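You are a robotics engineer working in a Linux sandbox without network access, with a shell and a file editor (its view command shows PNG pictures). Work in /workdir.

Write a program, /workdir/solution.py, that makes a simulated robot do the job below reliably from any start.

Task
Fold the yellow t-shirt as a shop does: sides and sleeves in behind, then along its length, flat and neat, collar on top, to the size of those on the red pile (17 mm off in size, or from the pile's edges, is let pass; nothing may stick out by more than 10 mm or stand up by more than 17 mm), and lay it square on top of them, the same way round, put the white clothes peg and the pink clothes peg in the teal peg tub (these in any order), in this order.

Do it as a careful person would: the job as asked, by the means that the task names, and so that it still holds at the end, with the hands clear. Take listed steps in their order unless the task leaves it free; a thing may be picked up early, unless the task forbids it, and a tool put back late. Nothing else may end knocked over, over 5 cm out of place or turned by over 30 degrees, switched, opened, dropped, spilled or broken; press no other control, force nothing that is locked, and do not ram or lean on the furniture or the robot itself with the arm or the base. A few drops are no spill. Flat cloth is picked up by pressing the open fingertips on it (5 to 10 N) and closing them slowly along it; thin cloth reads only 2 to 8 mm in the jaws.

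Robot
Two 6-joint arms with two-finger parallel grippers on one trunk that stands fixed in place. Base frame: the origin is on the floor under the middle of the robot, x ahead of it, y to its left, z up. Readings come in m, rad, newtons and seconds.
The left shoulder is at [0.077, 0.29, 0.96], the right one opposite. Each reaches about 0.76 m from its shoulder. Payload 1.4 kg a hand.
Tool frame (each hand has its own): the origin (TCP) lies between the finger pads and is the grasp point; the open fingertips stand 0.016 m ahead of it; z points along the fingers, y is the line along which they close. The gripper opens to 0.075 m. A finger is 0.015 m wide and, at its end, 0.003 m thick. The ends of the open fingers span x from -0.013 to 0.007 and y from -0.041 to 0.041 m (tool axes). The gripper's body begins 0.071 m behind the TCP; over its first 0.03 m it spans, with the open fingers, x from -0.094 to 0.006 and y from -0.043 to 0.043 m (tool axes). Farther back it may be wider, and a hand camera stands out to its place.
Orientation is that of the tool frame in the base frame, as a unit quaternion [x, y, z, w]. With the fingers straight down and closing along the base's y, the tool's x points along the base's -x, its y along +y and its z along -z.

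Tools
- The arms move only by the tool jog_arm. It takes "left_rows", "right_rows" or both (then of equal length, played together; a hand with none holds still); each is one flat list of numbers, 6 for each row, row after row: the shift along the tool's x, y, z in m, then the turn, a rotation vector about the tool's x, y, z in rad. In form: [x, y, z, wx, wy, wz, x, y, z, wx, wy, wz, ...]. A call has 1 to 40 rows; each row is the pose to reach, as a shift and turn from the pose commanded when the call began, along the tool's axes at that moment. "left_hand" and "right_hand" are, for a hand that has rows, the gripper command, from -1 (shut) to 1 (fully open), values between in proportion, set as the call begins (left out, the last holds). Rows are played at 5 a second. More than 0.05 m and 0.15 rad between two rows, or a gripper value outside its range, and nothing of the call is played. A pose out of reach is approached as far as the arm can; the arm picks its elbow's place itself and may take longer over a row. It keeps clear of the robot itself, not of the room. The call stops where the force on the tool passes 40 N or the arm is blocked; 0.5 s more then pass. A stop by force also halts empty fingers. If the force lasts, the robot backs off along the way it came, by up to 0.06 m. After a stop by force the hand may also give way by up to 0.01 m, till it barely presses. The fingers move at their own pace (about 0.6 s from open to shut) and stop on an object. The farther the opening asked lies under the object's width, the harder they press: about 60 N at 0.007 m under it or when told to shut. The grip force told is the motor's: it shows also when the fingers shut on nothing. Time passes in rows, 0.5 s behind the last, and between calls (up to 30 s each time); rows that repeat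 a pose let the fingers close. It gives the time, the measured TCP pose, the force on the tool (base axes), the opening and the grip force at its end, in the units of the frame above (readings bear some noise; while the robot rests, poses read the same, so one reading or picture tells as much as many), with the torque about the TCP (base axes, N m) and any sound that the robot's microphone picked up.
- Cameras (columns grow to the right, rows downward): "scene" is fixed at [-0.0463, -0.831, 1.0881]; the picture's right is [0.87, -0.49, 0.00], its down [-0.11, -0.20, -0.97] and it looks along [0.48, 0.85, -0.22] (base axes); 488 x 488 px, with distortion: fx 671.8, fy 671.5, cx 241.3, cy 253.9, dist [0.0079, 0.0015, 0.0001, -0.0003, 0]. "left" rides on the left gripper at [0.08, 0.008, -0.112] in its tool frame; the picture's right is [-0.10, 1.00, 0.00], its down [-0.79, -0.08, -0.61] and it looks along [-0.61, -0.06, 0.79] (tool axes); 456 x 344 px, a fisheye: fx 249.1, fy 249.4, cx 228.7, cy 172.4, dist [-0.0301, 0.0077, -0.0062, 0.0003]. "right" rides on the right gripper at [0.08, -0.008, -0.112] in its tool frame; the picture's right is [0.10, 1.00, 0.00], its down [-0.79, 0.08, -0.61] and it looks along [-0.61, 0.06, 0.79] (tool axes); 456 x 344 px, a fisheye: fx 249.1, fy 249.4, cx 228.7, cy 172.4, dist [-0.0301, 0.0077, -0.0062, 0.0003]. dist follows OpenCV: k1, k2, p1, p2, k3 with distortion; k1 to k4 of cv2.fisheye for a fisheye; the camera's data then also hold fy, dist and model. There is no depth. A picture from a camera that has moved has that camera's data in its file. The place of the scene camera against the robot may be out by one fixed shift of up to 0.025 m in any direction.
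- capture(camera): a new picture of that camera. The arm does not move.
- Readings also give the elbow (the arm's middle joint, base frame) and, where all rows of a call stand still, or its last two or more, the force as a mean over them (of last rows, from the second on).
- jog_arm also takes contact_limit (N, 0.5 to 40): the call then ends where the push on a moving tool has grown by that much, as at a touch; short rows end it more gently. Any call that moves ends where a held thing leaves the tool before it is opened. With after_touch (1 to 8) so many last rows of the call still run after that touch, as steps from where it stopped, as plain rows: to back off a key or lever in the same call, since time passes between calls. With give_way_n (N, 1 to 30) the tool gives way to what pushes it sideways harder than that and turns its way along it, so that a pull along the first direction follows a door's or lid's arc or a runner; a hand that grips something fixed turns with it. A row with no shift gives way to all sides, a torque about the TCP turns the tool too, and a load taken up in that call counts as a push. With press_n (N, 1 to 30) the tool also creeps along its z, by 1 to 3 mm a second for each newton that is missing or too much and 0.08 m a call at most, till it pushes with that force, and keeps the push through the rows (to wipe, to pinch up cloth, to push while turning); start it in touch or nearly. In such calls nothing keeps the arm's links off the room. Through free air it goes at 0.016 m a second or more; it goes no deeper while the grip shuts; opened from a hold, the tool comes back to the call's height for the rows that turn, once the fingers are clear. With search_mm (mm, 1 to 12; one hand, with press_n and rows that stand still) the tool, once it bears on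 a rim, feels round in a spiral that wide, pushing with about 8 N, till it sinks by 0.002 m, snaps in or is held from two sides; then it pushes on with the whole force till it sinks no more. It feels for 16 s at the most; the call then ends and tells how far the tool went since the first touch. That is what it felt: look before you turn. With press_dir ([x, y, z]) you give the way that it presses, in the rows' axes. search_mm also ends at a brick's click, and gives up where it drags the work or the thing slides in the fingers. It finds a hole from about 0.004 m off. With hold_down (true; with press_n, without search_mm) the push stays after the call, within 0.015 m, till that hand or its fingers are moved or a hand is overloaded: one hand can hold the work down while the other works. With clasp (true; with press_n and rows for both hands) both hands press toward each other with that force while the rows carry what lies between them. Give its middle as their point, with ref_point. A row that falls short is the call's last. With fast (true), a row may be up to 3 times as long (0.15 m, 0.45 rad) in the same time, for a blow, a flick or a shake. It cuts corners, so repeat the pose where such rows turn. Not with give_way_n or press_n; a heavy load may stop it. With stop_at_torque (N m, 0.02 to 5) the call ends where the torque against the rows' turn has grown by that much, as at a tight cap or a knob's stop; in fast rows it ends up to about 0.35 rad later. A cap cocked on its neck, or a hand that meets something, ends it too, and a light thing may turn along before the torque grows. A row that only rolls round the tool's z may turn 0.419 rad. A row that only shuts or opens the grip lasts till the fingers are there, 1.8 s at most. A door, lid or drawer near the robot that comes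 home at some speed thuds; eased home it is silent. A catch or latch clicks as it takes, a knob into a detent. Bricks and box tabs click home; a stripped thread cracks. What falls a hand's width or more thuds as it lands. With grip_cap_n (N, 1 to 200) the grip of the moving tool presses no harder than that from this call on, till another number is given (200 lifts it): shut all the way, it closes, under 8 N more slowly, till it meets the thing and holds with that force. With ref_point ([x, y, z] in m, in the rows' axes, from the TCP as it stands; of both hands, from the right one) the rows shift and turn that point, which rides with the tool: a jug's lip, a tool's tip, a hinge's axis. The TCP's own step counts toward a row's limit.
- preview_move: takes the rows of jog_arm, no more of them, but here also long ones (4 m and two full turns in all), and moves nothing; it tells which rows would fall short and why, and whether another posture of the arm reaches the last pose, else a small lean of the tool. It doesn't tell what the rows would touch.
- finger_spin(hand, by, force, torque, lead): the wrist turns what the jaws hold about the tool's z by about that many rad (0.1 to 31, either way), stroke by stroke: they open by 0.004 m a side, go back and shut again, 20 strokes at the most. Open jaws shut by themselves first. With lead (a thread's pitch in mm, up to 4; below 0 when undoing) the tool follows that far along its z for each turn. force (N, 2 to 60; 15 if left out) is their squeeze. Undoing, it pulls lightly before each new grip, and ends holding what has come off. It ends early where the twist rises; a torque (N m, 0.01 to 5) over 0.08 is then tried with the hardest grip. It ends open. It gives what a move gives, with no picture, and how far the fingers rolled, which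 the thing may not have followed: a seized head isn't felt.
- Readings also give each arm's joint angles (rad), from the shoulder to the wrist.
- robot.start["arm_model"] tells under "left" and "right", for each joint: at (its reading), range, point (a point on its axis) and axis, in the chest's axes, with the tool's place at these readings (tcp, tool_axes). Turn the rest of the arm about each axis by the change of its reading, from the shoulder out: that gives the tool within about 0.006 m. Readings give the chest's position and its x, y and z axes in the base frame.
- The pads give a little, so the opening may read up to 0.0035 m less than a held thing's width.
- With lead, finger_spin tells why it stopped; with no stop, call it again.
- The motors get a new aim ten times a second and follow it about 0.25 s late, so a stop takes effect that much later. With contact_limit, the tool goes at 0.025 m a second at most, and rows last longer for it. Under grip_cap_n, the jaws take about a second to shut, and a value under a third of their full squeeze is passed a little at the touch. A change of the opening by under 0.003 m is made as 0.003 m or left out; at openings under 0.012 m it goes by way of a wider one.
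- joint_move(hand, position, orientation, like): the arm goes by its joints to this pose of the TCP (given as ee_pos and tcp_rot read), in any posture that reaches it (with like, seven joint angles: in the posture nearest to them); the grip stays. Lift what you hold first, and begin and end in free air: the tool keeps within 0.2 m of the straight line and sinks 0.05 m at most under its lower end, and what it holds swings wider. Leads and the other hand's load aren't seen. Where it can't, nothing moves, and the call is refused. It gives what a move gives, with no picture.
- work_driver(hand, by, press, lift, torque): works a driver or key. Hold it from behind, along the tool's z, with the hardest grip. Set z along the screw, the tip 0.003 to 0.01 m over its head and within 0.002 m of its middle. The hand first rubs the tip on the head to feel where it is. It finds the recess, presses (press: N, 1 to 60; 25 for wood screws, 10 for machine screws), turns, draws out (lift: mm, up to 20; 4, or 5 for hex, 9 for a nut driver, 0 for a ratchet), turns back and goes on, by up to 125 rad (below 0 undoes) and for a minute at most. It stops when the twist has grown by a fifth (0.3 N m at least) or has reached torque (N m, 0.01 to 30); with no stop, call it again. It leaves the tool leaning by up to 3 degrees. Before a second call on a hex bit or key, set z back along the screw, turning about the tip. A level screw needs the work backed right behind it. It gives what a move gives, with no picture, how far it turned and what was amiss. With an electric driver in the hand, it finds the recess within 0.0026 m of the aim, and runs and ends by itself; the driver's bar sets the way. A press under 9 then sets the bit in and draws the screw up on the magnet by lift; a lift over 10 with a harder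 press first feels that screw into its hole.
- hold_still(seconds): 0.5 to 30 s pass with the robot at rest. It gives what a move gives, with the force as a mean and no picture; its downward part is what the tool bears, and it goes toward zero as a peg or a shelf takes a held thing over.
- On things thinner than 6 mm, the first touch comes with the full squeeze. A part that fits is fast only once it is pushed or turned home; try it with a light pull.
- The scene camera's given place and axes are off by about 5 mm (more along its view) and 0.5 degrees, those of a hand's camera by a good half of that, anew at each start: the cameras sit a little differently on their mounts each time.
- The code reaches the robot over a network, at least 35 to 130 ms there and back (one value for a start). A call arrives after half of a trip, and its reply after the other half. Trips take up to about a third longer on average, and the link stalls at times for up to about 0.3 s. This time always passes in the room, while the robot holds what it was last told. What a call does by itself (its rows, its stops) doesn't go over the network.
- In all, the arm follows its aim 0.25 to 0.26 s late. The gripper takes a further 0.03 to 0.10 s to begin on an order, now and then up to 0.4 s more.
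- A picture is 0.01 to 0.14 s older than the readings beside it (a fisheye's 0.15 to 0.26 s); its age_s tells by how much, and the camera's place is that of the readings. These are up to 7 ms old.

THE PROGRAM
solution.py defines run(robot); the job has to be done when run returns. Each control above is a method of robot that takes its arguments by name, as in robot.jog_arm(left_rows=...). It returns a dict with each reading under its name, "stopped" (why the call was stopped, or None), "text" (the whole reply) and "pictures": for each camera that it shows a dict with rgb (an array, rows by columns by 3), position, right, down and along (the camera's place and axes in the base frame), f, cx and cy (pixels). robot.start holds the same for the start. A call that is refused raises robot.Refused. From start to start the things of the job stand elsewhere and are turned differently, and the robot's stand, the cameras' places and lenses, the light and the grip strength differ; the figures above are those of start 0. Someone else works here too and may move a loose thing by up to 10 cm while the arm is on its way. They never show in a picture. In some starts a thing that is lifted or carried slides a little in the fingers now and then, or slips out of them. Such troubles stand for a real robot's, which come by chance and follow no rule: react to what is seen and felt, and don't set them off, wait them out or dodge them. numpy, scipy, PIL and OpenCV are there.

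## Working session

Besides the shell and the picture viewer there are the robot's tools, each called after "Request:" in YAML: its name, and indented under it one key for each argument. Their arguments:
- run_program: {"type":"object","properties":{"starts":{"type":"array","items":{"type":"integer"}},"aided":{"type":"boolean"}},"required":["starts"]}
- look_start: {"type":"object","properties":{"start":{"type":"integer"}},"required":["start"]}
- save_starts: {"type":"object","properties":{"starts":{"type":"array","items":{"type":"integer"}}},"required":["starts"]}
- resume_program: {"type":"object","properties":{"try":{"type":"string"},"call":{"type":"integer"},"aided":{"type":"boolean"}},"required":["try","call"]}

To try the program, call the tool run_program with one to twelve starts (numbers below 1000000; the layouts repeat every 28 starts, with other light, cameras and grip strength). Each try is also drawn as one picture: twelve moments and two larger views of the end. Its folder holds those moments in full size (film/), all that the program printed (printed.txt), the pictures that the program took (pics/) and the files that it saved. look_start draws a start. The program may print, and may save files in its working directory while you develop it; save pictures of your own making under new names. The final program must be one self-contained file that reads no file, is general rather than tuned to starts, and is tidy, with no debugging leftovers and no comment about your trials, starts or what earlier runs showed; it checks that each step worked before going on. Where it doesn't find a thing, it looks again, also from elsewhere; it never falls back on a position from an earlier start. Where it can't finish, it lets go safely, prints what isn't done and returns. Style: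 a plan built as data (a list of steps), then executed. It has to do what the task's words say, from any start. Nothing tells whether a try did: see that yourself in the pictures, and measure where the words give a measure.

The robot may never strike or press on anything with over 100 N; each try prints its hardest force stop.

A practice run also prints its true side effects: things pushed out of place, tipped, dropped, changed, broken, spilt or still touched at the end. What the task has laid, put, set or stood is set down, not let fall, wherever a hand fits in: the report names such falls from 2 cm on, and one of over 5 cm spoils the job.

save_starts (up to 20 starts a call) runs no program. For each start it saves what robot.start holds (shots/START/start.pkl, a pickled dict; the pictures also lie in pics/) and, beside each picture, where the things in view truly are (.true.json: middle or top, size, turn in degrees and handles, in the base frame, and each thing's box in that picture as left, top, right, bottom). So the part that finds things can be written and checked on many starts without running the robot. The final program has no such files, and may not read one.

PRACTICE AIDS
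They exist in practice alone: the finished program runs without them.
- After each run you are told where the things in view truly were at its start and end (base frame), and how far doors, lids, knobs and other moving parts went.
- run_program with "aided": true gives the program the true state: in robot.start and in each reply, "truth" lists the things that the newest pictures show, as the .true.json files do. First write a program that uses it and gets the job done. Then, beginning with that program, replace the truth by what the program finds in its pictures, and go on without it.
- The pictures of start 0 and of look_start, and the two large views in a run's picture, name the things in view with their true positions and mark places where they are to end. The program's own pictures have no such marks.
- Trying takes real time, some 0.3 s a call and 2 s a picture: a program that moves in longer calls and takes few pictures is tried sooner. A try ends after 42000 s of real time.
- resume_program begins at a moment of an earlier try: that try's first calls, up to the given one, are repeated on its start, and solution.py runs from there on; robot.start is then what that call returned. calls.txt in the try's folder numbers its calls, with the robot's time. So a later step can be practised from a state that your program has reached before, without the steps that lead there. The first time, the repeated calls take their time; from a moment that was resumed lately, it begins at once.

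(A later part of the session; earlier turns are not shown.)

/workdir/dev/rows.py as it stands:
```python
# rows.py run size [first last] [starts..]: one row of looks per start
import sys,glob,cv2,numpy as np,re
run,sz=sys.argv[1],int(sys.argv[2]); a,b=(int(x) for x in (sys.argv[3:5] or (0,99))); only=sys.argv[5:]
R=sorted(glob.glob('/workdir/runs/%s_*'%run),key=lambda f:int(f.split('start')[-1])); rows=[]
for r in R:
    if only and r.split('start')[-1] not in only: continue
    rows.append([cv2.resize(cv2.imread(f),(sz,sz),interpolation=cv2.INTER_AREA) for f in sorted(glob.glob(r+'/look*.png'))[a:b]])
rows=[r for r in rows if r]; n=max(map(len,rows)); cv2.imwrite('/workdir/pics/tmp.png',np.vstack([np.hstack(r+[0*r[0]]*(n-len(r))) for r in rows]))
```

```bash
cd /workdir; cat dev/spyon.py dev/spyshirt.py dev/build.sh dev/st.sh dev/ends.py; python3 dev/ends.py 050 260
```

```text
SPY = None
# why(course): which constraint is worst
def why(c):
    q=np.hstack([t+np.array([a.joint_error(x) for x in t]) for a,t in c.tracks.items()]); m=abs(c.strains(q)[0])
    names=[]
    for a in c.arms: names+=[a.side[0]+':'+n for n in ['px','py','pz']+['gap%d'%i for i in range(1,10)]+['floor']+['j%d'%i for i in range(6)]+['level','lean','elbow']]
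    names+=['arm%d'%i for i in range(16)]
    o=np.argsort(-m.max(0))[:3]
    return ' '.join('%s@%d=%.0f'%(names[k],m[:,k].argmax(),m[:,k].max()) for k in o)
def L(*a): SPY.log(*a)
def watch(cls, name, tell):
    old = getattr(cls, name)
    def new(self, *a, **k):
        r = old(self, *a, **k); tell(self, r, *a, **k); return r
    setattr(cls, name, new)
def pack(V): return [(v.arm.side, cv2.imencode('.jpg', v.rgb[..., ::-1], [1, 97, cv2.IMWRITE_JPEG_SAMPLING_FACTOR, cv2.IMWRITE_JPEG_SAMPLING_FACTOR_444])[1], v.position, v.axes, v.shut, v.q, v.way) for v in V]
def mm(arms): return [round(a.width * 1000, 1) for a in arms]
watch(Course, '__init__', lambda s, r, *a: (s.grasp or not s.sound) and L('  course', ''.join(a.side[0] for a in s.arms), s.length, round(s.cost), round(s.fault, 1), why(s) * bool(s.fault > 3)))
watch(Hands, 'take', lambda s, r, c, *a: L('  pinch', r, mm(c.arms), [((a.pose()[0] - w.places[HOLD_ROW]) * 1000).round().tolist() for a, w in zip(c.arms, c.ways)]))
watch(Hands, 'follow', lambda s, r, c, *a: L('  follow', r, mm(c.arms), [((a.pose()[0] - w.places[-1]) * 1000).round().tolist() for a, w in zip(c.arms, c.ways)]))
_lg = Hands.let_go
def let_go(s, arms, *o): L('  open from', mm(arms)); _lg(s, arms, *o)
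Hands.let_go = let_go
watch(Rig, 'recover', lambda s, r, a: L('  RECOVER', a.side))
watch(Scene, 'locate', lambda s, r, n: L('  at', n, r.centre, round(r.turn, 2)))
def keep_scene(sc):
    sv = sc.survey; pickle.dump(dict(errors=[a.error for a in sc.rig.arms], table=sv.table, places=sv.places, heap=sc.shirt.mean(0), pile=(sc.pile.origin, sc.pile.turn), things={k: vars(b) for k, b in sc.things.items()}), open('/workdir/dev/scene/%d.pkl' % START, 'wb'))
def load_scene(sc, n):
    D = pickle.load(open('/workdir/dev/scene/%d.pkl' % n, 'rb')); sc.rig.left.error, sc.rig.right.error = D['errors']; sc.survey.table, sc.survey.places, sc.shirt = D['table'], D['places'], disc(D['heap'], .17)
    sc.pile = Frame(*D['pile']); sc.things = {k: Block(**b) for k, b in D['things'].items()}
STORE = []; WALL = 2000; LAST = [None]
def keys(sc):
    T = SPY.truth
    if 'yellow t-shirt' not in T: return None
    if 'folded red t-shirt' not in T: return None
    if 'shift' not in vars(SPY):
        SPY.turn = np.mean([a.error[0] for a in sc.rig.arms]); SPY.shift = sc.pile.origin - rot_z(SPY.turn)[:2, :2] @ np.array(T['folded red t-shirt']['centre'][:2])
    t = T['yellow t-shirt']; return np.array(t['own_corners'] + [t['neck'], t['centre']]) @ rot_z(SPY.turn).T + np.r_[SPY.shift, -TABLE]
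_tv = top_view
def top_view(views, grid, height):
    r = _tv(views, grid, height); top_view.last = (views, grid, height, r[0]); return r
NOTE = ['']
def _look(eyes, sight, *a):
    if LAST[0] is top_view.last[0][0].rgb: return
    LAST[0] = top_view.last[0][0].rgb
    if time.time() - SPY.t0 > WALL and NOTE[0] in ('end', 'ends', 'middle', 'side', 'hem'): raise KeyboardInterrupt
    views, g, h, img = top_view.last; K = keys(eyes.scene); img = img.copy(); o = sight.outline
    STORE.append(dict(views=pack(views), K=K, c=o.centre, h=h, note=NOTE[0], truth=dict(SPY.truth))); pickle.dump(STORE, open('looks.pkl', 'wb')); n = len(STORE)
    text = '%d/%d %s' % (START, n, NOTE[0])
    if K is not None:
        for i, k in enumerate(K[:5]):
            u = tuple(g.pixels(k).astype(int)); cv2.circle(img, u, 2, (255, 0, 0), -1); cv2.putText(img, 'hHsSn'[i], u, 0, .6, (255, 0, 0), 1)
        text += ' h%.0f' % (1000 * (SPY.truth['yellow t-shirt']['top_z'] - TABLE))
    mid = g.pixels((o.points.min(0) + o.points.max(0)) / 2); half = 190 if np.ptp(o.points, axis=0).max() > .33 else 120
    img = cv2.resize(cv2.getRectSubPix(img.clip(0, 255).astype(np.uint8), (2 * half, 2 * half), tuple(mid.tolist())), (380, 380), interpolation=cv2.INTER_CUBIC)
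    cv2.putText(img, text, (5, 20), 0, .7, (255, 255, 255), 2); save('look%02d' % n, img); L('look', n, NOTE[0], round(o.area, 3), o.centre, text.split()[-1])
    if NOTE[0] in ('its_length', 'the_pile'):
        for cam in ('scene',): save('side%02d' % n, np.array(SPY.capture(camera=cam)['pictures'][cam]['rgb']))
        y, r = (SPY.truth.get(t) for t in ('yellow t-shirt', 'folded red t-shirt'))
        if y and r:
            f = Frame(r['centre'][:2], np.radians(r['yaw'])); f = Frame(f.origin, eyes.scene.pile.turn + wrap(f.turn - eyes.scene.pile.turn, np.pi))
            L('  truth', (f.local(np.array(y['corners'] + [y['neck'], y['centre']])[:, :2]) * 1000).round().astype(int).tolist())
watch(Eyes, 'look', _look)
watch(Sight, 'pose', lambda s, f: L('  pose', f.origin, round(f.turn % 6.283, 2), 'up' * bool(s.face_up(f)), [round(s.shows(p, f), 2).item() for p in (COLLAR, FLANKS[1], FLANKS[-1], BODY)]))
_moves = Spreader.moves
def _m(s, *a):
    for m in _moves(s, *a): NOTE[0] = m[0]; L(' try', m[0], *[g.place for g in m[1].values()]); yield m
Spreader.moves = _m
watch(Lay, 'ways', lambda s, r, g, f, *a: L('  lay', f.origin, round(float(f.turn), 2)))
watch(Strip, '__init__', lambda s, r, *a: L('  strip', (s.sides.T * 1000).round().astype(int).tolist(), s.length, 'collar', s.collar, 'hem', s.farthest(-1, -1), 'tip', s.farthest(-1, .1), s.frame.origin, s.frame.turn))
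watch(Packet, '__init__', lambda s, r, *a: L('  packet', s.size, s.frame.origin, s.frame.turn))
def MM(v): return (np.array(v) * 1000).round().astype(int).tolist()
_check = Stacker.check
def check(s, p):
    P = s.scene.pile; rim = P.local(p.outline.points); L('  RESULT', MM(p.size), MM(P.local(p.frame.origin)), round(wrap(p.frame.turn - P.turn), 3), 'over r,c,l,f', MM(np.r_[rim.max(0), -rim.min(0)] - np.tile(FOLDED / 2, 2))); return _check(s, p)
Stacker.check = check
watch(Eyes, 'sight', lambda s, r, *a: setattr(Eyes, 'last', r))
watch(Stacker, 'watch', lambda s, f, a, *o: (Eyes.last and _look(s.eyes, Eyes.last)) or L(f is not o[-1],'  seen', MM(s.scene.pile.local(f.origin)), round(wrap(f.turn - s.scene.pile.turn), 3), 'hold', MM(f.local(a.aimed_pose()[0][:2])), 'hand', MM(s.scene.pile.local(a.aimed_pose()[0][:2])), round(wrap(angle_of(a.pose()[1][:, 2]) - s.scene.pile.turn - ALONG), 3)))
def _haul(h, r, *a):
    P = h.scene.pile; L('  haul', h.arm.side[0], round(h.entry - ALONG, 2), 'cost %.1f' % h.cost, 'from', MM(P.local(h.places[0])), round(wrap(h.turns[0] - P.turn), 2), 'tw', (h.pointings - h.turns - h.entry)[[0, 12]].round(2), 'expect', MM(P.local(h.expected.origin)), round(wrap(h.expected.turn - P.turn), 3), 'end', MM(P.local(h.places[-1])), round(wrap(h.turns[-1] - P.turn), 3))
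    w = r[h.arm]; STORE[-1]['haul'] = dict(places=P.local(w.places[:, :2]), point=w.closing - P.turn, turn=h.turns[0] - P.turn, entry=h.entry, pile=(P.origin, P.turn))
watch(Haul, 'ways', _haul)
if START % 2: BOARDING_LIFT = 0.07
PROFILES = []
def profiles(s):
    S = sorted(s.stoops(), key=lambda t: -t[2]); got = []
    for arm, track, e in S:
        if len(got) < 3 and all(a is not arm or abs(track[-1] - t[-1]).max() > .7 for a, t in got): got.append((arm, track))
    V = [s.profile(*g) for g in got]; P = s.scene.pile
    PROFILES.append(dict(views=pack(V), pile=(P.origin, P.turn), truth=dict(SPY.truth))); pickle.dump(PROFILES, open('profiles.pkl', 'wb')); L('  profiles', len(S), len(V))
_measure = Folder.measure
def measure(s, e, h):
    try: return _measure(s, e, h)
    finally:
        if h: profiles(Stacker(s.rig, s.scene, s.hands, s.eyes, s))
Folder.measure = measure
_run, _plan = run, make_plan
def print(*a): L('PRINT', *a)
def make_plan(rig):
    plan = _plan(rig)
    for st in plan:
        def act(*a, st=st, f=st.action):
            L('STEP', st.name); NOTE[0] = '_'.join(st.name.split()[-2:]); f(*a)
            if f.__name__ in ('explore', 'clear_away'): keep_scene(getattr(f.__self__, 'scene', f.__self__))
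        st.action = act
    return plan
def run(robot):
    global SPY
    SPY = Spy(robot)
    try: _run(SPY)
    except KeyboardInterrupt: L('PRINT wall')
    except Exception: L('CRASH', traceback.format_exc()[-900:]); builtins.print('CRASH')
#!/bin/bash
# usage: build.sh extra files ; smoke-tests up to the first robot call
cd /workdir; cat src/[a-y]_*.py dev/hooks.py "$@" > solution.py; mkdir -p /tmp/sm_start0; cd /tmp/sm_start0
python3 - <<'P'
import runpy,pickle
class R:
    start=pickle.load(open('/workdir/shots/0/start.pkl','rb')); Refused=KeyError
    def __getattr__(s,n): print('smoke ok',n); raise SystemExit
runpy.run_path('/workdir/solution.py')['run'](R())
print(open('log.txt').read()[-900:])
P
#!/bin/bash
# one line per start of a run
cd /workdir; date; for r in $(ls -d runs/$1_* | sort -V); do echo "${r#*start}: $(grep -oP '\] look \d+ \K\S+' $r/log.txt | tr '\n' ' ')| $(grep -E 'PRINT|CRASH|Error' $r/log.txt | grep -v 'Not done' | cut -d' ' -f3- | cut -c1-90 | tr '\n' ';') stops $(grep -c '!!' $r/log.txt) $(tail -n1 $r/log.txt | cut -d' ' -f1)"; done
# ends.py RUN size: packet on the table, on the pile, side view
import sys,glob,cv2,numpy as np,re
sz=int(sys.argv[2]); ims=[]
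for r in sorted(glob.glob('/workdir/runs/%s_*'%sys.argv[1])):
    t=open(r+'/log.txt').read()
    for m in re.finditer('RESULT',t):
        a=re.findall(r'\] look (\d+) its_length',t[:m.start()]); b=re.findall(r'\] look (\d+) ',t[:m.start()])[-1]
        for f in ['look%02d'%int(a[-1]),'look%02d'%int(b),'side%02d'%int(b)]:
            im=cv2.imread(r+'/'+f+'.png')
            if f[0]=='s':
                h=cv2.cvtColor(im,cv2.COLOR_BGR2HSV); k=cv2.erode(np.uint8((h[...,0]>18)&(h[...,0]<32)&(h[...,1]>140)),np.ones((7,7))); n,lab,st,c=cv2.connectedComponentsWithStats(k)
                if n>1: i=1+st[1:,4].argmax(); w=int(st[i,2]*1.4); im=cv2.getRectSubPix(im,(w,w),tuple(c[i].tolist()))
            ims.append(cv2.resize(im,(sz,sz),interpolation=cv2.INTER_CUBIC))
ims+=[0*ims[0]]*(-len(ims)%6); cv2.imwrite('/workdir/pics/tmp.png',np.vstack([np.hstack(ims[i:i+6]) for i in range(0,len(ims),6)]))
```

View /workdir/pics/tmp.png

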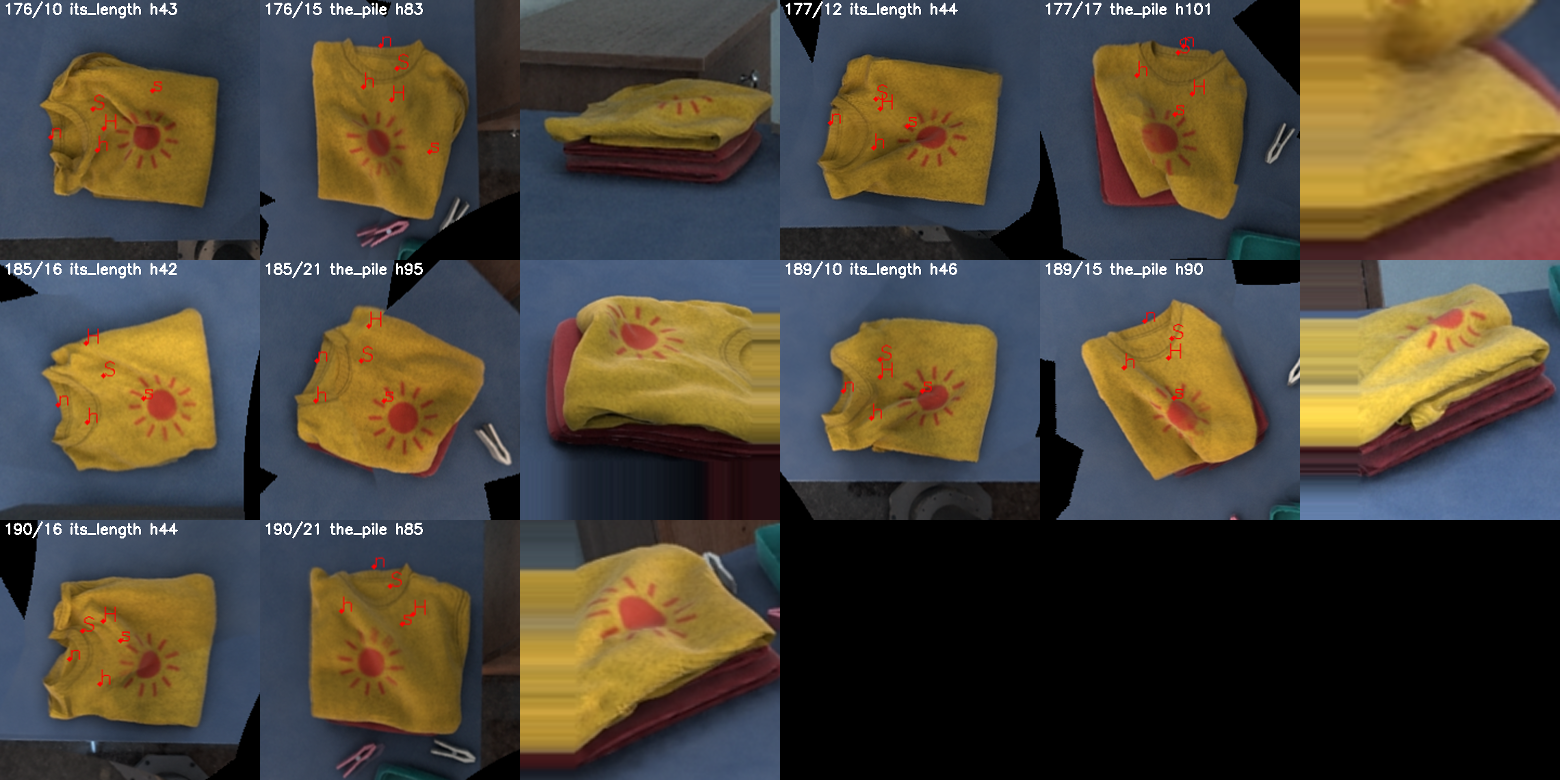

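```bash
cd /workdir; python3 dev/ends.py 048 240; bash dev/st.sh 048 | cut -c1-260; grep -h RESULT runs/048_*/log.txt | cut -c1-120; bash dev/st.sh 050 | cut -c1-330
```

```text
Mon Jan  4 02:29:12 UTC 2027
154: the_shirt end end ends side first_side second_sleeve second_sleeve its_length the_pile the_pile the_pile the_pile the_pile middle end ends | lay it on the pile: the folded shirt does not lie square on the pile;wall; stops 0 [2312|538|c359]
156: the_shirt end ends hem side side first_side second_sleeve second_sleeve its_length the_pile the_pile the_pile the_pile the_pile | lay it on the pile: the folded shirt is not of the pile's size;spread the shirt: the shirt is out of reach; stops 0 [1864|488
157: the_shirt end end ends end ends hem side side first_side second_sleeve second_sleeve its_length the_pile the_pile the_pile the_pile the_pile | lay it on the pile: the folded shirt does not lie square on the pile;wall; stops 0 [2428|590|c375]
159: the_shirt end ends hem side side first_side second_sleeve second_sleeve its_length the_pile the_pile the_pile the_pile the_pile | put the pink peg in the tub: the pink peg is out of reach; stops 0 [1858|520|c371]
160: the_shirt end ends hem side side side end end ends end ends end ends side first_side second_sleeve second_sleeve its_length the_pile the_pile the_pile the_pile the_pile | lay it on the pile: the folded shirt does not lie square on the pile;wall; stops 0 [
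161: the_shirt end ends hem side side first_side second_sleeve second_sleeve its_length the_pile the_pile the_pile the_pile the_pile middle end | lay it on the pile: the folded shirt does not lie square on the pile;wall; stops 0 [2371|590|c369]
162: the_shirt end ends hem side side side side first_side side first_side hem end ends side | fold in the first side: the shirt does not lie flat and face down;fold in the first side: the shirt does not lie flat and face down;wall; stops 0 [2330|672|c412]
163: the_shirt end ends hem side first_side second_sleeve second_sleeve its_length the_pile the_pile the_pile the_pile | Done.; stops 0 [1719|493|c334]
164: the_shirt end ends side first_side side first_side second_sleeve second_sleeve its_length the_pile the_pile the_pile the_pile the_pile | fold in the first side: the first side is not folded neatly;Done.; stops 0 [1915|563|c383]
165: the_shirt end ends hem side side first_side side first_side second_sleeve second_sleeve its_length the_pile the_pile the_pile the_pile the_pile middle | fold in the first side: the first side is not folded neatly;lay it on the pile: the folded shirt does 
166: the_shirt end ends side first_side side first_side side side end end ends hem side side first_side second_sleeve second_sleeve its_length the_pile the_pile the_pile the_pile the_pile | fold in the first side: the first side is not folded neatly;fold in th
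167: the_shirt end ends side first_side second_sleeve second_sleeve its_length end end ends side first_side side first_side side first_side | fold it along its length: the folded shirt is not of the pile's size;fold in the first side: the shirt does not lie fl
[1689|420|c294]   RESULT [198, 231] [-4, -21] 0.09 over r,c,l,f [0, -14, 18, 23]
[2253|559|c358]   RESULT [203, 217] [0, -14] -0.01 over r,c,l,f [8, -18, 16, 14]
[1788|483|c336]   RESULT [179, 216] [-6, -1] 0.004 over r,c,l,f [-8, -7, 4, -3]
[3105|756|c462]   RESULT [196, 235] [3, -8] 0.017 over r,c,l,f [7, 2, 6, 18]
[1892|497|c321]   RESULT [181, 238] [1, -12] -0.015 over r,c,l,f [-1, -3, 6, 19]
[1671|437|c291]   RESULT [195, 233] [9, -12] 0.033 over r,c,l,f [13, -8, 4, 15]
[1868|511|c340]   RESULT [182, 223] [8, -8] -0.137 over r,c,l,f [15, -11, -2, 14]
[2134|529|c348]   RESULT [198, 224] [1, -4] -0.109 over r,c,l,f [19, -1, 9, 9]
[2946|775|c475]   RESULT [166, 213] [-23, -7] 0.142 over r,c,l,f [-22, -2, 10, 10]
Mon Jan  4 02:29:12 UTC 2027
176: the_shirt end ends hem side side first_side second_sleeve second_sleeve its_length the_pile the_pile the_pile the_pile the_pile | lay it on the pile: the folded shirt does not lie square on the pile;wall; stops 0 [2097|559|c359]
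177: the_shirt end end end ends hem side side first_side second_sleeve second_sleeve its_length the_pile the_pile the_pile the_pile the_pile | lay it on the pile: the folded shirt does not lie square on the pile;spread the shirt: the yellow shirt is not to be seen; stops 0 [2549|620|c415]
180: the_shirt end ends side side side first_side second_sleeve second_sleeve its_length the_pile the_pile the_shirt end ends | lay it on the pile: the fingers did not get hold of the shirt;lay it on the pile: the fingers did not get hold of the shirt;lay it on the pile: the fingers did not get hold of the shirt;wall; stops 0 [2
182: the_shirt end end ends side side side first_side end ends end ends side | fold in the first side: the shirt lies twisted;wall; stops 0 [2055|566|c352]
184: the_shirt end end end ends end ends ends end ends hem side side | wall; stops 0 [2018|539|c342]
185: the_shirt end end end ends end ends side side end ends side first_side second_sleeve second_sleeve its_length the_pile the_pile the_pile the_pile the_pile | lay it on the pile: the folded shirt does not lie square on the pile;wall; stops 0 [2713|705|c431]
188: the_shirt end end end end end end ends hem side first_side side first_side | fold in the first side: the first side is not folded neatly;fold in the first side: the first side is not folded neatly;wall; stops 0 [2062|561|c335]
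189: the_shirt end ends hem side side first_side second_sleeve second_sleeve its_length the_pile the_pile the_pile the_pile the_pile | Done.; stops 0 [1837|573|c370]
190: the_shirt end ends hem side end end ends side side side side first_side second_sleeve second_sleeve its_length the_pile the_pile the_pile the_pile the_pile | lay it on the pile: the folded shirt does not lie square on the pile;wall; stops 0 [2687|772|c472]
191: the_shirt end ends end ends side side first_side second_sleeve second_sleeve its_length the_pile the_pile the_pile the_pile the_pile | lay it on the pile: the folded shirt is not of the pile's size;wall; stops 1 [2190|560|c360]
192: the_shirt end ends side first_side side end end ends end end ends end | fold in the first side: the first side is not folded neatly;fold in the first side: the shirt lies twisted;wall; stops 0 [2023|592|c356]
193: the_shirt end ends hem side side first_side side end ends hem side side first_side second_sleeve second_sleeve its_length | fold in the first side: the first side is not folded neatly;fold in the first side: the shirt lies twisted;fold it along its length: the folded shirt is not of the pile's size;wall; stops 0 [2407|657|c
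```

View /workdir/pics/tmp.png

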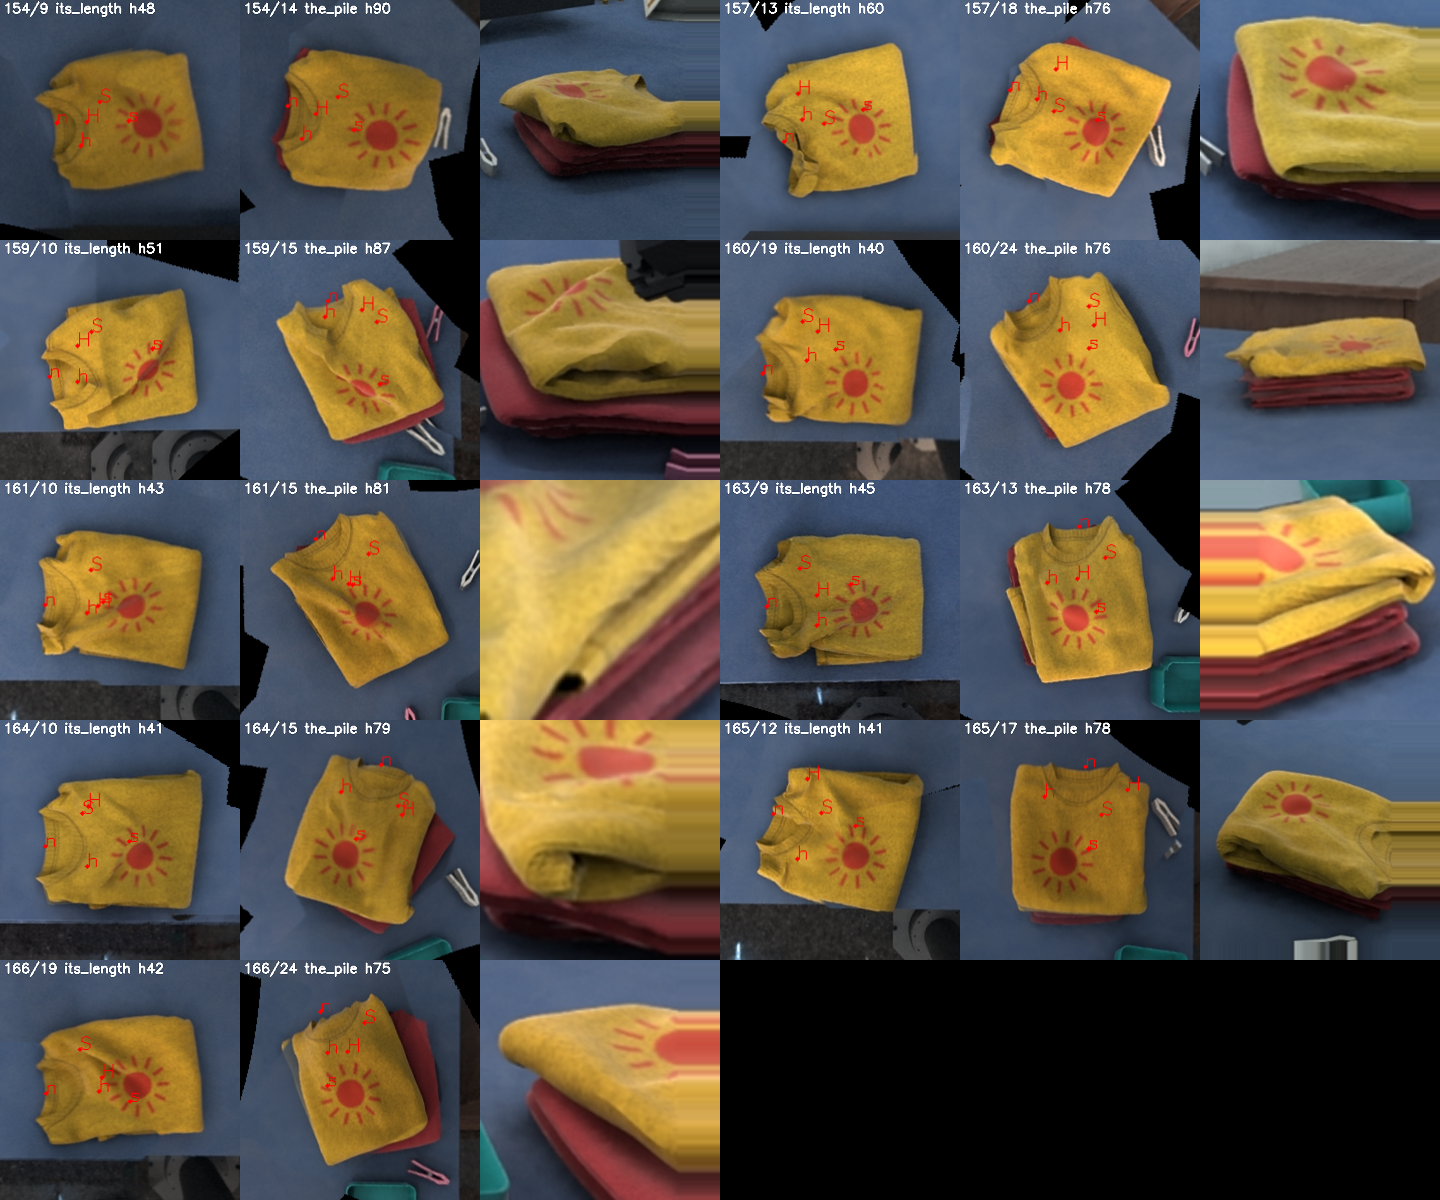

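```bash
cd /workdir; cat dev/geo.py; python3 dev/geo.py 047 048 049 050 2>&1 | cut -c1-220 | tail -70
```

```text
# geo.py RUNS: geometry of strips and packets
import sys,glob,re,numpy as np
for run in sys.argv[1:]:
  for r in sorted(glob.glob('/workdir/runs/%s_*'%run)):
    for part in open(r+'/log.txt').read().split('STEP fold in the first side')[1:]:
        part=part.split('STEP spread')[0]; S=re.findall(r'strip (\[\[.*?\]\]) (\S+) collar (\[.*?\]) hem (\[.*?\]) tip (\[.*?\])',part)
        if not S: continue
        g=lambda s:int(eval(s)[0]*1000); o=[r.split('start')[1],'col',g(S[0][2]),'hem',g(S[0][3]),'side',eval(S[0][0])[0][:3],'tip',g(S[0][4])]
        H=re.findall(r'\] look \d+ \S+ .* h(\d+)',part)
        if len(S)>3: a=np.array(eval(S[-1][0])); o+=['| w',(a[1]-a[0]).tolist(),'col',g(S[-1][2]),'h',H[2]]
        P=re.findall(r'packet (\[.*?\])',part)
        if P: o+=['| pk',P[0],H[3]]
        R=re.findall(r'RESULT (.*) over r,c,l,f (.*)',part)
        if R: o+=['|',*R[0],int(H[-1])-42]
        print(' '.join(map(str,o)).replace(', ',','))
140 col 8 hem -134 side [-139,-144,-147] tip -236 | w [157,169,183,175,159,157] col -74 h 35
141 col 17 hem -138 side [-145,-146,-149] tip -229 | w [162,178,185,187,177,181] col 17 h 33 | pk [0.188,0.21] 39 | [183,212] [14,-1] -0.018 [22,-8,-12,-5] 49
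142 col -2 hem -134 side [-147,-159,-165] tip -253 | w [173,183,187,189,190,192] col 5 h 42 | pk [0.203,0.233] 42
143 col 21 hem -155 side [-157,-156,-154] tip -230 | w [164,172,177,183,178,177] col 16 h 40 | pk [0.192,0.221] 36 | [189,217] [-2,2] 0.026 [0,-4,10,-7] 36
144 col 18 hem -160 side [-162,-160,-159] tip -233 | w [149,155,160,191,192,205] col 28 h 43
144 col 5 hem -158 side [-163,-165,-165] tip -239 | w [152,157,166,169,185,194] col 13 h 50 | pk [0.189,0.225] 51 | [199,220] [14,-2] 0.034 [22,2,7,-1] 44
146 col -2 hem -167 side [-172,-174,-174] tip -236 | w [184,190,184,178,172,169] col -10 h 30 | pk [0.192,0.214] 46 | [189,205] [25,26] -0.135 [33,19,-14,-26] 38
147 col 10 hem -139 side [-146,-150,-154] tip -244 | w [160,168,179,180,179,177] col 8 h 47 | pk [0.19,0.227] 38 | [185,214] [5,2] -0.036 [4,-5,-1,-1] 37
148 col -14 hem -137 side [-143,-149,-152] tip -236 | w [154,169,178,183,175,155] col -74 h 50
150 col 4 hem -152 side [-154,-151,-150] tip -221 | w [162,170,183,176,181,178] col 1 h 36 | pk [0.2,0.218] 45 | [195,218] [0,-8] 0.018 [8,-10,4,3] 45
151 col -1 hem -128 side [-140,-146,-152] tip -248 | w [166,169,180,193,195,182] col -85 h 46
151 col -17 hem -148 side [-151,-158,-163] tip -247 | w [166,176,176,175,172,169] col -16 h 42 | pk [0.205,0.211] 48 | [212,210] [1,-5] -0.01 [27,-9,13,0] 41
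153 col 24 hem -153 side [-155,-158,-156] tip -229
153 col 16 hem -140 side [-148,-149,-147] tip -228 | w [145,150,158,165,175,182] col 15 h 40
153 col 38 hem -140 side [-144,-144,-140] tip -213
154 col 1 hem -156 side [-160,-161,-164] tip -242 | w [169,174,172,172,179,181] col 6 h 40 | pk [0.195,0.225] 48 | [198,231] [-4,-21] 0.09 [0,-14,18,23] 48
156 col 15 hem -128 side [-138,-140,-144] tip -230 | w [176,194,192,185,184,176] col 12 h 33 | pk [0.184,0.224] 41
157 col 7 hem -136 side [-146,-151,-155] tip -238 | w [162,177,188,191,184,181] col 12 h 36 | pk [0.199,0.21] 60 | [203,217] [0,-14] -0.01 [8,-18,16,14] 34
159 col 10 hem -151 side [-155,-156,-157] tip -233 | w [154,162,168,175,177,179] col 12 h 53 | pk [0.183,0.221] 51 | [179,216] [-6,-1] 0.004 [-8,-7,4,-3] 45
160 col 20 hem -148 side [-151,-153,-152] tip -212 | w [154,161,168,174,178,187] col 22 h 37 | pk [0.186,0.234] 40 | [196,235] [3,-8] 0.017 [7,2,6,18] 34
161 col 14 hem -150 side [-153,-153,-153] tip -231 | w [156,163,172,173,170,181] col 12 h 41 | pk [0.181,0.234] 43 | [181,238] [1,-12] -0.015 [-1,-3,6,19] 39
163 col 7 hem -149 side [-152,-153,-153] tip -228 | w [160,167,176,183,179,191] col 13 h 40 | pk [0.19,0.243] 45 | [195,233] [9,-12] 0.033 [13,-8,4,15] 36
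164 col 24 hem -90 side [-107,-120,-129] tip -229
164 col 17 hem -136 side [-144,-148,-150] tip -231 | w [183,185,179,178,179,177] col 13 h 37 | pk [0.19,0.237] 41 | [182,223] [8,-8] -0.137 [15,-11,-2,14] 37
165 col 33 hem -156 side [-158,-156,-154] tip -222
165 col 4 hem -135 side [-144,-150,-151] tip -226 | w [179,193,186,182,180,183] col 5 h 34 | pk [0.198,0.221] 41 | [198,224] [1,-4] -0.109 [19,-1,9,9] 36
166 col 26 hem -139 side [-142,-142,-142] tip -221
166 col 9 hem -136 side [-142,-145,-147] tip -233 | w [155,158,162,162,173,168] col 4 h 42 | pk [0.174,0.243] 42 | [166,213] [-23,-7] 0.142 [-22,-2,10,10] 33
167 col 16 hem -123 side [-132,-136,-140] tip -232 | w [198,183,179,176,173,169] col -9 h 37 | pk [0.22,0.239] 39
168 col 4 hem -153 side [-156,-160,-161] tip -240 | w [174,180,185,185,179,169] col 3 h 50 | pk [0.186,0.224] 43
169 col 11 hem -149 side [-155,-152,-155] tip -235 | w [164,166,170,174,179,182] col 12 h 38 | pk [0.171,0.204] 65
171 col 25 hem -158 side [-163,-159,-153] tip -229
171 col 12 hem -152 side [-160,-161,-160] tip -237 | w [169,175,183,186,189,187] col 9 h 50 | pk [0.201,0.249] 38
172 col 15 hem -167 side [-168,-166,-164] tip -227 | w [163,167,171,174,187,184] col 19 h 50 | pk [0.191,0.234] 46
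174 col 10 hem -123 side [-133,-139,-145] tip -247
174 col 0 hem -151 side [-158,-160,-170] tip -257 | w [169,171,180,188,188,193] col 12 h 44 | pk [0.207,0.222] 57
175 col 4 hem -150 side [-154,-156,-157] tip -241 | w [157,166,175,178,180,198] col 10 h 55 | pk [0.175,0.201] 58
178 col 16 hem -147 side [-149,-155,-155] tip -233 | w [169,179,188,187,183,185] col 3 h 48 | pk [0.191,0.226] 41
179 col -13 hem -170 side [-175,-180,-179] tip -252
179 col 4 hem -171 side [-173,-168,-165] tip -241 | w [167,170,185,189,189,189] col 12 h 38 | pk [0.201,0.229] 43
181 col 12 hem -163 side [-165,-161,-161] tip -234 | w [149,158,162,175,186,195] col 19 h 39 | pk [0.201,0.223] 44
187 col 1 hem -146 side [-155,-158,-158] tip -242 | w [157,156,166,171,180,180] col 4 h 42 | pk [0.192,0.229] 42
176 col 5 hem -142 side [-150,-153,-155] tip -239 | w [161,166,171,172,173,174] col 6 h 35 | pk [0.183,0.234] 43 | [198,229] [8,1] -0.075 [25,3,1,15] 41
177 col 3 hem -151 side [-158,-160,-162] tip -244 | w [164,171,177,184,183,188] col 6 h 44 | pk [0.186,0.232] 44 | [190,208] [24,5] -0.182 [32,2,-13,19] 59
180 col 1 hem -154 side [-159,-159,-159] tip -237 | w [155,159,160,170,177,191] col 6 h 42 | pk [0.205,0.235] 40
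185 col 1 hem -139 side [-146,-153,-153] tip -236 | w [159,168,176,175,176,179] col 6 h 39 | pk [0.192,0.226] 42 | [202,215] [6,15] -0.035 [17,10,2,-9] 53
188 col 9 hem -171 side [-173,-172,-163] tip -237
188 col 32 hem -155 side [-155,-154,-148] tip -216
189 col 1 hem -156 side [-159,-159,-161] tip -240 | w [172,170,175,185,177,189] col 10 h 40 | pk [0.185,0.226] 46 | [182,219] [-8,5] -0.075 [-6,6,8,5] 48
190 col 9 hem -148 side [-149,-150,-150] tip -228 | w [159,166,185,181,174,168] col 6 h 53 | pk [0.197,0.222] 44 | [214,216] [8,9] -0.032 [24,6,9,-3] 43
191 col -3 hem -162 side [-165,-165,-169] tip -239 | w [159,168,176,182,192,190] col 13 h 59 | pk [0.196,0.218] 48
192 col 10 hem -211 side [-213,-207,-194] tip -231
193 col -6 hem -118 side [-132,-141,-148] tip -241
193 col 4 hem -156 side [-159,-161,-161] tip -237 | w [163,168,171,176,191,192] col 10 h 49 | pk [0.191,0.202] 53
```

```bash
cd /workdir; grep -vE '  (course|lay|open|at) ' runs/050_start188/log.txt | cut -c1-150 | sed -n 1,70p
```

```text
[1|0|c0] STEP find the things
[97|108|c92]   packet [0.183, 0.224] [0.574, -0.119] 5.2037
[104|116|c98] STEP move the white peg aside
[106|118|c100] STEP move the pink peg aside
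[114|128|c108]   pinch True [18.7] [[1.0, 1.0, 1.0]]
[119|132|c109]   follow True [18.7] [[-1.0, -0.0, 23.0]]
[121|133|c111]   follow True [18.7] [[1.0, 0.0, 10.0]]
[125|138|c115] STEP spread the shirt
[131|146|c120] look 1 the_shirt 0.034 [0.53, 0.133] h73
[131|146|c120]   pose [0.218, 0.021] 4.7  [0.28, 0.0, 0.45, 0.11]
[131|146|c120]  try end [0.621, 0.075]
[184|158|c126]   pinch True [3.5] [[13.0, 5.0, -0.0]]
[316|168|c128]   follow True [3.5] [[1.0, 1.0, 1.0]]
[342|178|c136] look 2 end 0.049 [0.41, 0.116] h52
[342|178|c136]   pose [0.329, 0.11] 4.37  [0.0, 0.03, 0.12, 0.35]
[342|178|c136]  try end [0.414, 0.274]
[404|189|c142]   pinch True [5.5] [[3.0, 5.0, 4.0]]
[509|199|c144]   follow True [5.1] [[2.0, 0.0, 1.0]]
[538|209|c152] look 3 end 0.042 [0.442, 0.098] h60
[538|209|c152]   pose [0.574, 0.233] 3.01  [0.0, 0.42, 0.0, 0.23]
[538|209|c152]  try end [0.542, 0.218]
[594|220|c158]   pinch True [1.2] [[4.0, 8.0, 3.0]]
[675|230|c160]   follow True [1.2] [[3.0, 1.0, 2.0]]
[695|241|c168] look 4 end 0.048 [0.453, 0.142] h53
[695|241|c168]   pose [0.509, 0.1] 0.8  [0.0, 0.14, 0.05, 0.34]
[696|241|c168]  try end [0.557, 0.28]
[736|252|c174]   pinch True [3.5] [[4.0, 5.0, 2.0]]
[824|261|c175]   follow True [3.1] [[1.0, -0.0, 2.0]]
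[848|271|c183] look 5 end 0.05 [0.424, 0.111] h50
[848|271|c183]   pose [0.131, 0.263] 4.42  [0.57, 0.43, 0.0, 0.15]
[848|271|c183]  try end [0.481, 0.271]
[901|283|c189]   pinch True [3.5] [[6.0, 5.0, 1.0]]
[981|292|c190]   follow True [3.5] [[3.0, 0.0, 1.0]]
[1003|301|c198] look 6 end 0.052 [0.454, 0.11] h55
[1003|301|c198]   pose [0.458, 0.012] 0.68  [0.0, 0.03, 0.1, 0.35]
[1003|301|c198]  try end [0.569, 0.226]
[1043|313|c204]   pinch True [4.3] [[2.0, 7.0, 1.0]]
[1127|321|c205]   follow True [3.5] [[4.0, -0.0, 2.0]]
[1148|335|c215] look 7 end 0.061 [0.466, 0.156] h49
[1149|335|c215]   pose [0.519, 0.082] 0.75  [0.0, 0.16, 0.05, 0.35]
[1149|335|c215]  try ends [0.346, -0.04] [0.493, 0.325]
[1197|346|c221]   pinch True [3.9, 3.1] [[-2.0, -7.0, 1.0], [4.0, 5.0, -1.0]]
[1259|353|c222]   follow True [3.5, 3.1] [[-3.0, 1.0, -1.0], [0.0, -4.0, 2.0]]
[1282|365|c231] look 8 ends 0.1 [0.502, 0.227] h48
[1282|365|c231]   pose [0.35, 0.176] 4.99  [0.0, 0.44, 0.6, 0.68]
[1282|365|c231]  try hem [0.412, 0.062] [0.334, 0.317]
[1332|377|c237]   pinch True [3.1, 2.0] [[-5.0, -9.0, -1.0], [-7.0, 1.0, 2.0]]
[1410|386|c238]   follow True [3.1, 2.0] [[-2.0, 1.0, 5.0], [-2.0, -2.0, -1.0]]
[1432|397|c247] look 9 hem 0.139 [0.491, 0.236] h32
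[1432|397|c247]   pose [0.432, 0.442] 3.43 up [0.96, 0.66, 0.67, 0.93]
[1432|397|c247]  try side [0.419, 0.061] [0.312, 0.383]
[1468|408|c253]   pinch True [3.5, 3.1] [[2.0, -6.0, 0.0], [-6.0, 2.0, 2.0]]
[1540|416|c254]   follow True [3.5, 3.1] [[3.0, 3.0, 3.0], [-1.0, -5.0, 0.0]]
[1559|428|c263] look 10 side 0.136 [0.508, 0.231] h25
[1559|428|c263] STEP fold in the first side
[1590|439|c269]   pinch True [3.1, 3.1] [[1.0, 4.0, 0.0], [0.0, -4.0, 0.0]]
[1649|446|c270]   follow True [2.7, 2.7] [[1.0, -3.0, -0.0], [2.0, 2.0, 1.0]]
[1676|463|c283] look 11 first_side 0.108 [0.445, 0.259] h37
[1676|463|c283]   strip [[-173, -172, -163, -189, -231, -210], [85, 90, 90, 90, 88, 90]] 0.4268 collar [0.009, 0.403] hem [-0.171, 0.009] tip [-0.237,
[1676|463|c283] PRINT fold in the first side: the first side is not folded neatly
[1676|463|c283] STEP spread the shirt
[1677|463|c283]   pose [0.442, 0.473] 2.95  [0.38, 0.01, 0.92, 0.55]
[1677|463|c283]  try side [0.493, 0.084] [0.557, 0.423]
[1716|475|c289]   pinch True [2.3, 3.5] [[-3.0, -8.0, -0.0], [-0.0, 8.0, -0.0]]
[1779|482|c290]   follow True [2.3, 2.3] [[3.0, -1.0, 2.0], [-1.0, -2.0, 2.0]]
[1802|494|c299] look 12 side 0.106 [0.479, 0.249] h29
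[1802|494|c299] STEP fold in the first side
[1837|505|c305]   pinch True [3.5, 3.5] [[2.0, 5.0, -0.0], [-4.0, -6.0, 1.0]]
[1898|512|c306]   follow True [3.5, 3.1] [[-1.0, -4.0, 0.0], [2.0, 1.0, 3.0]]
[1929|530|c319] look 13 first_side 0.1 [0.444, 0.264] h33
```

```bash
cd /workdir; python3 dev/rows.py 050 190 1 8 177 182 184 185 188 191
```

```text
(no output)
```

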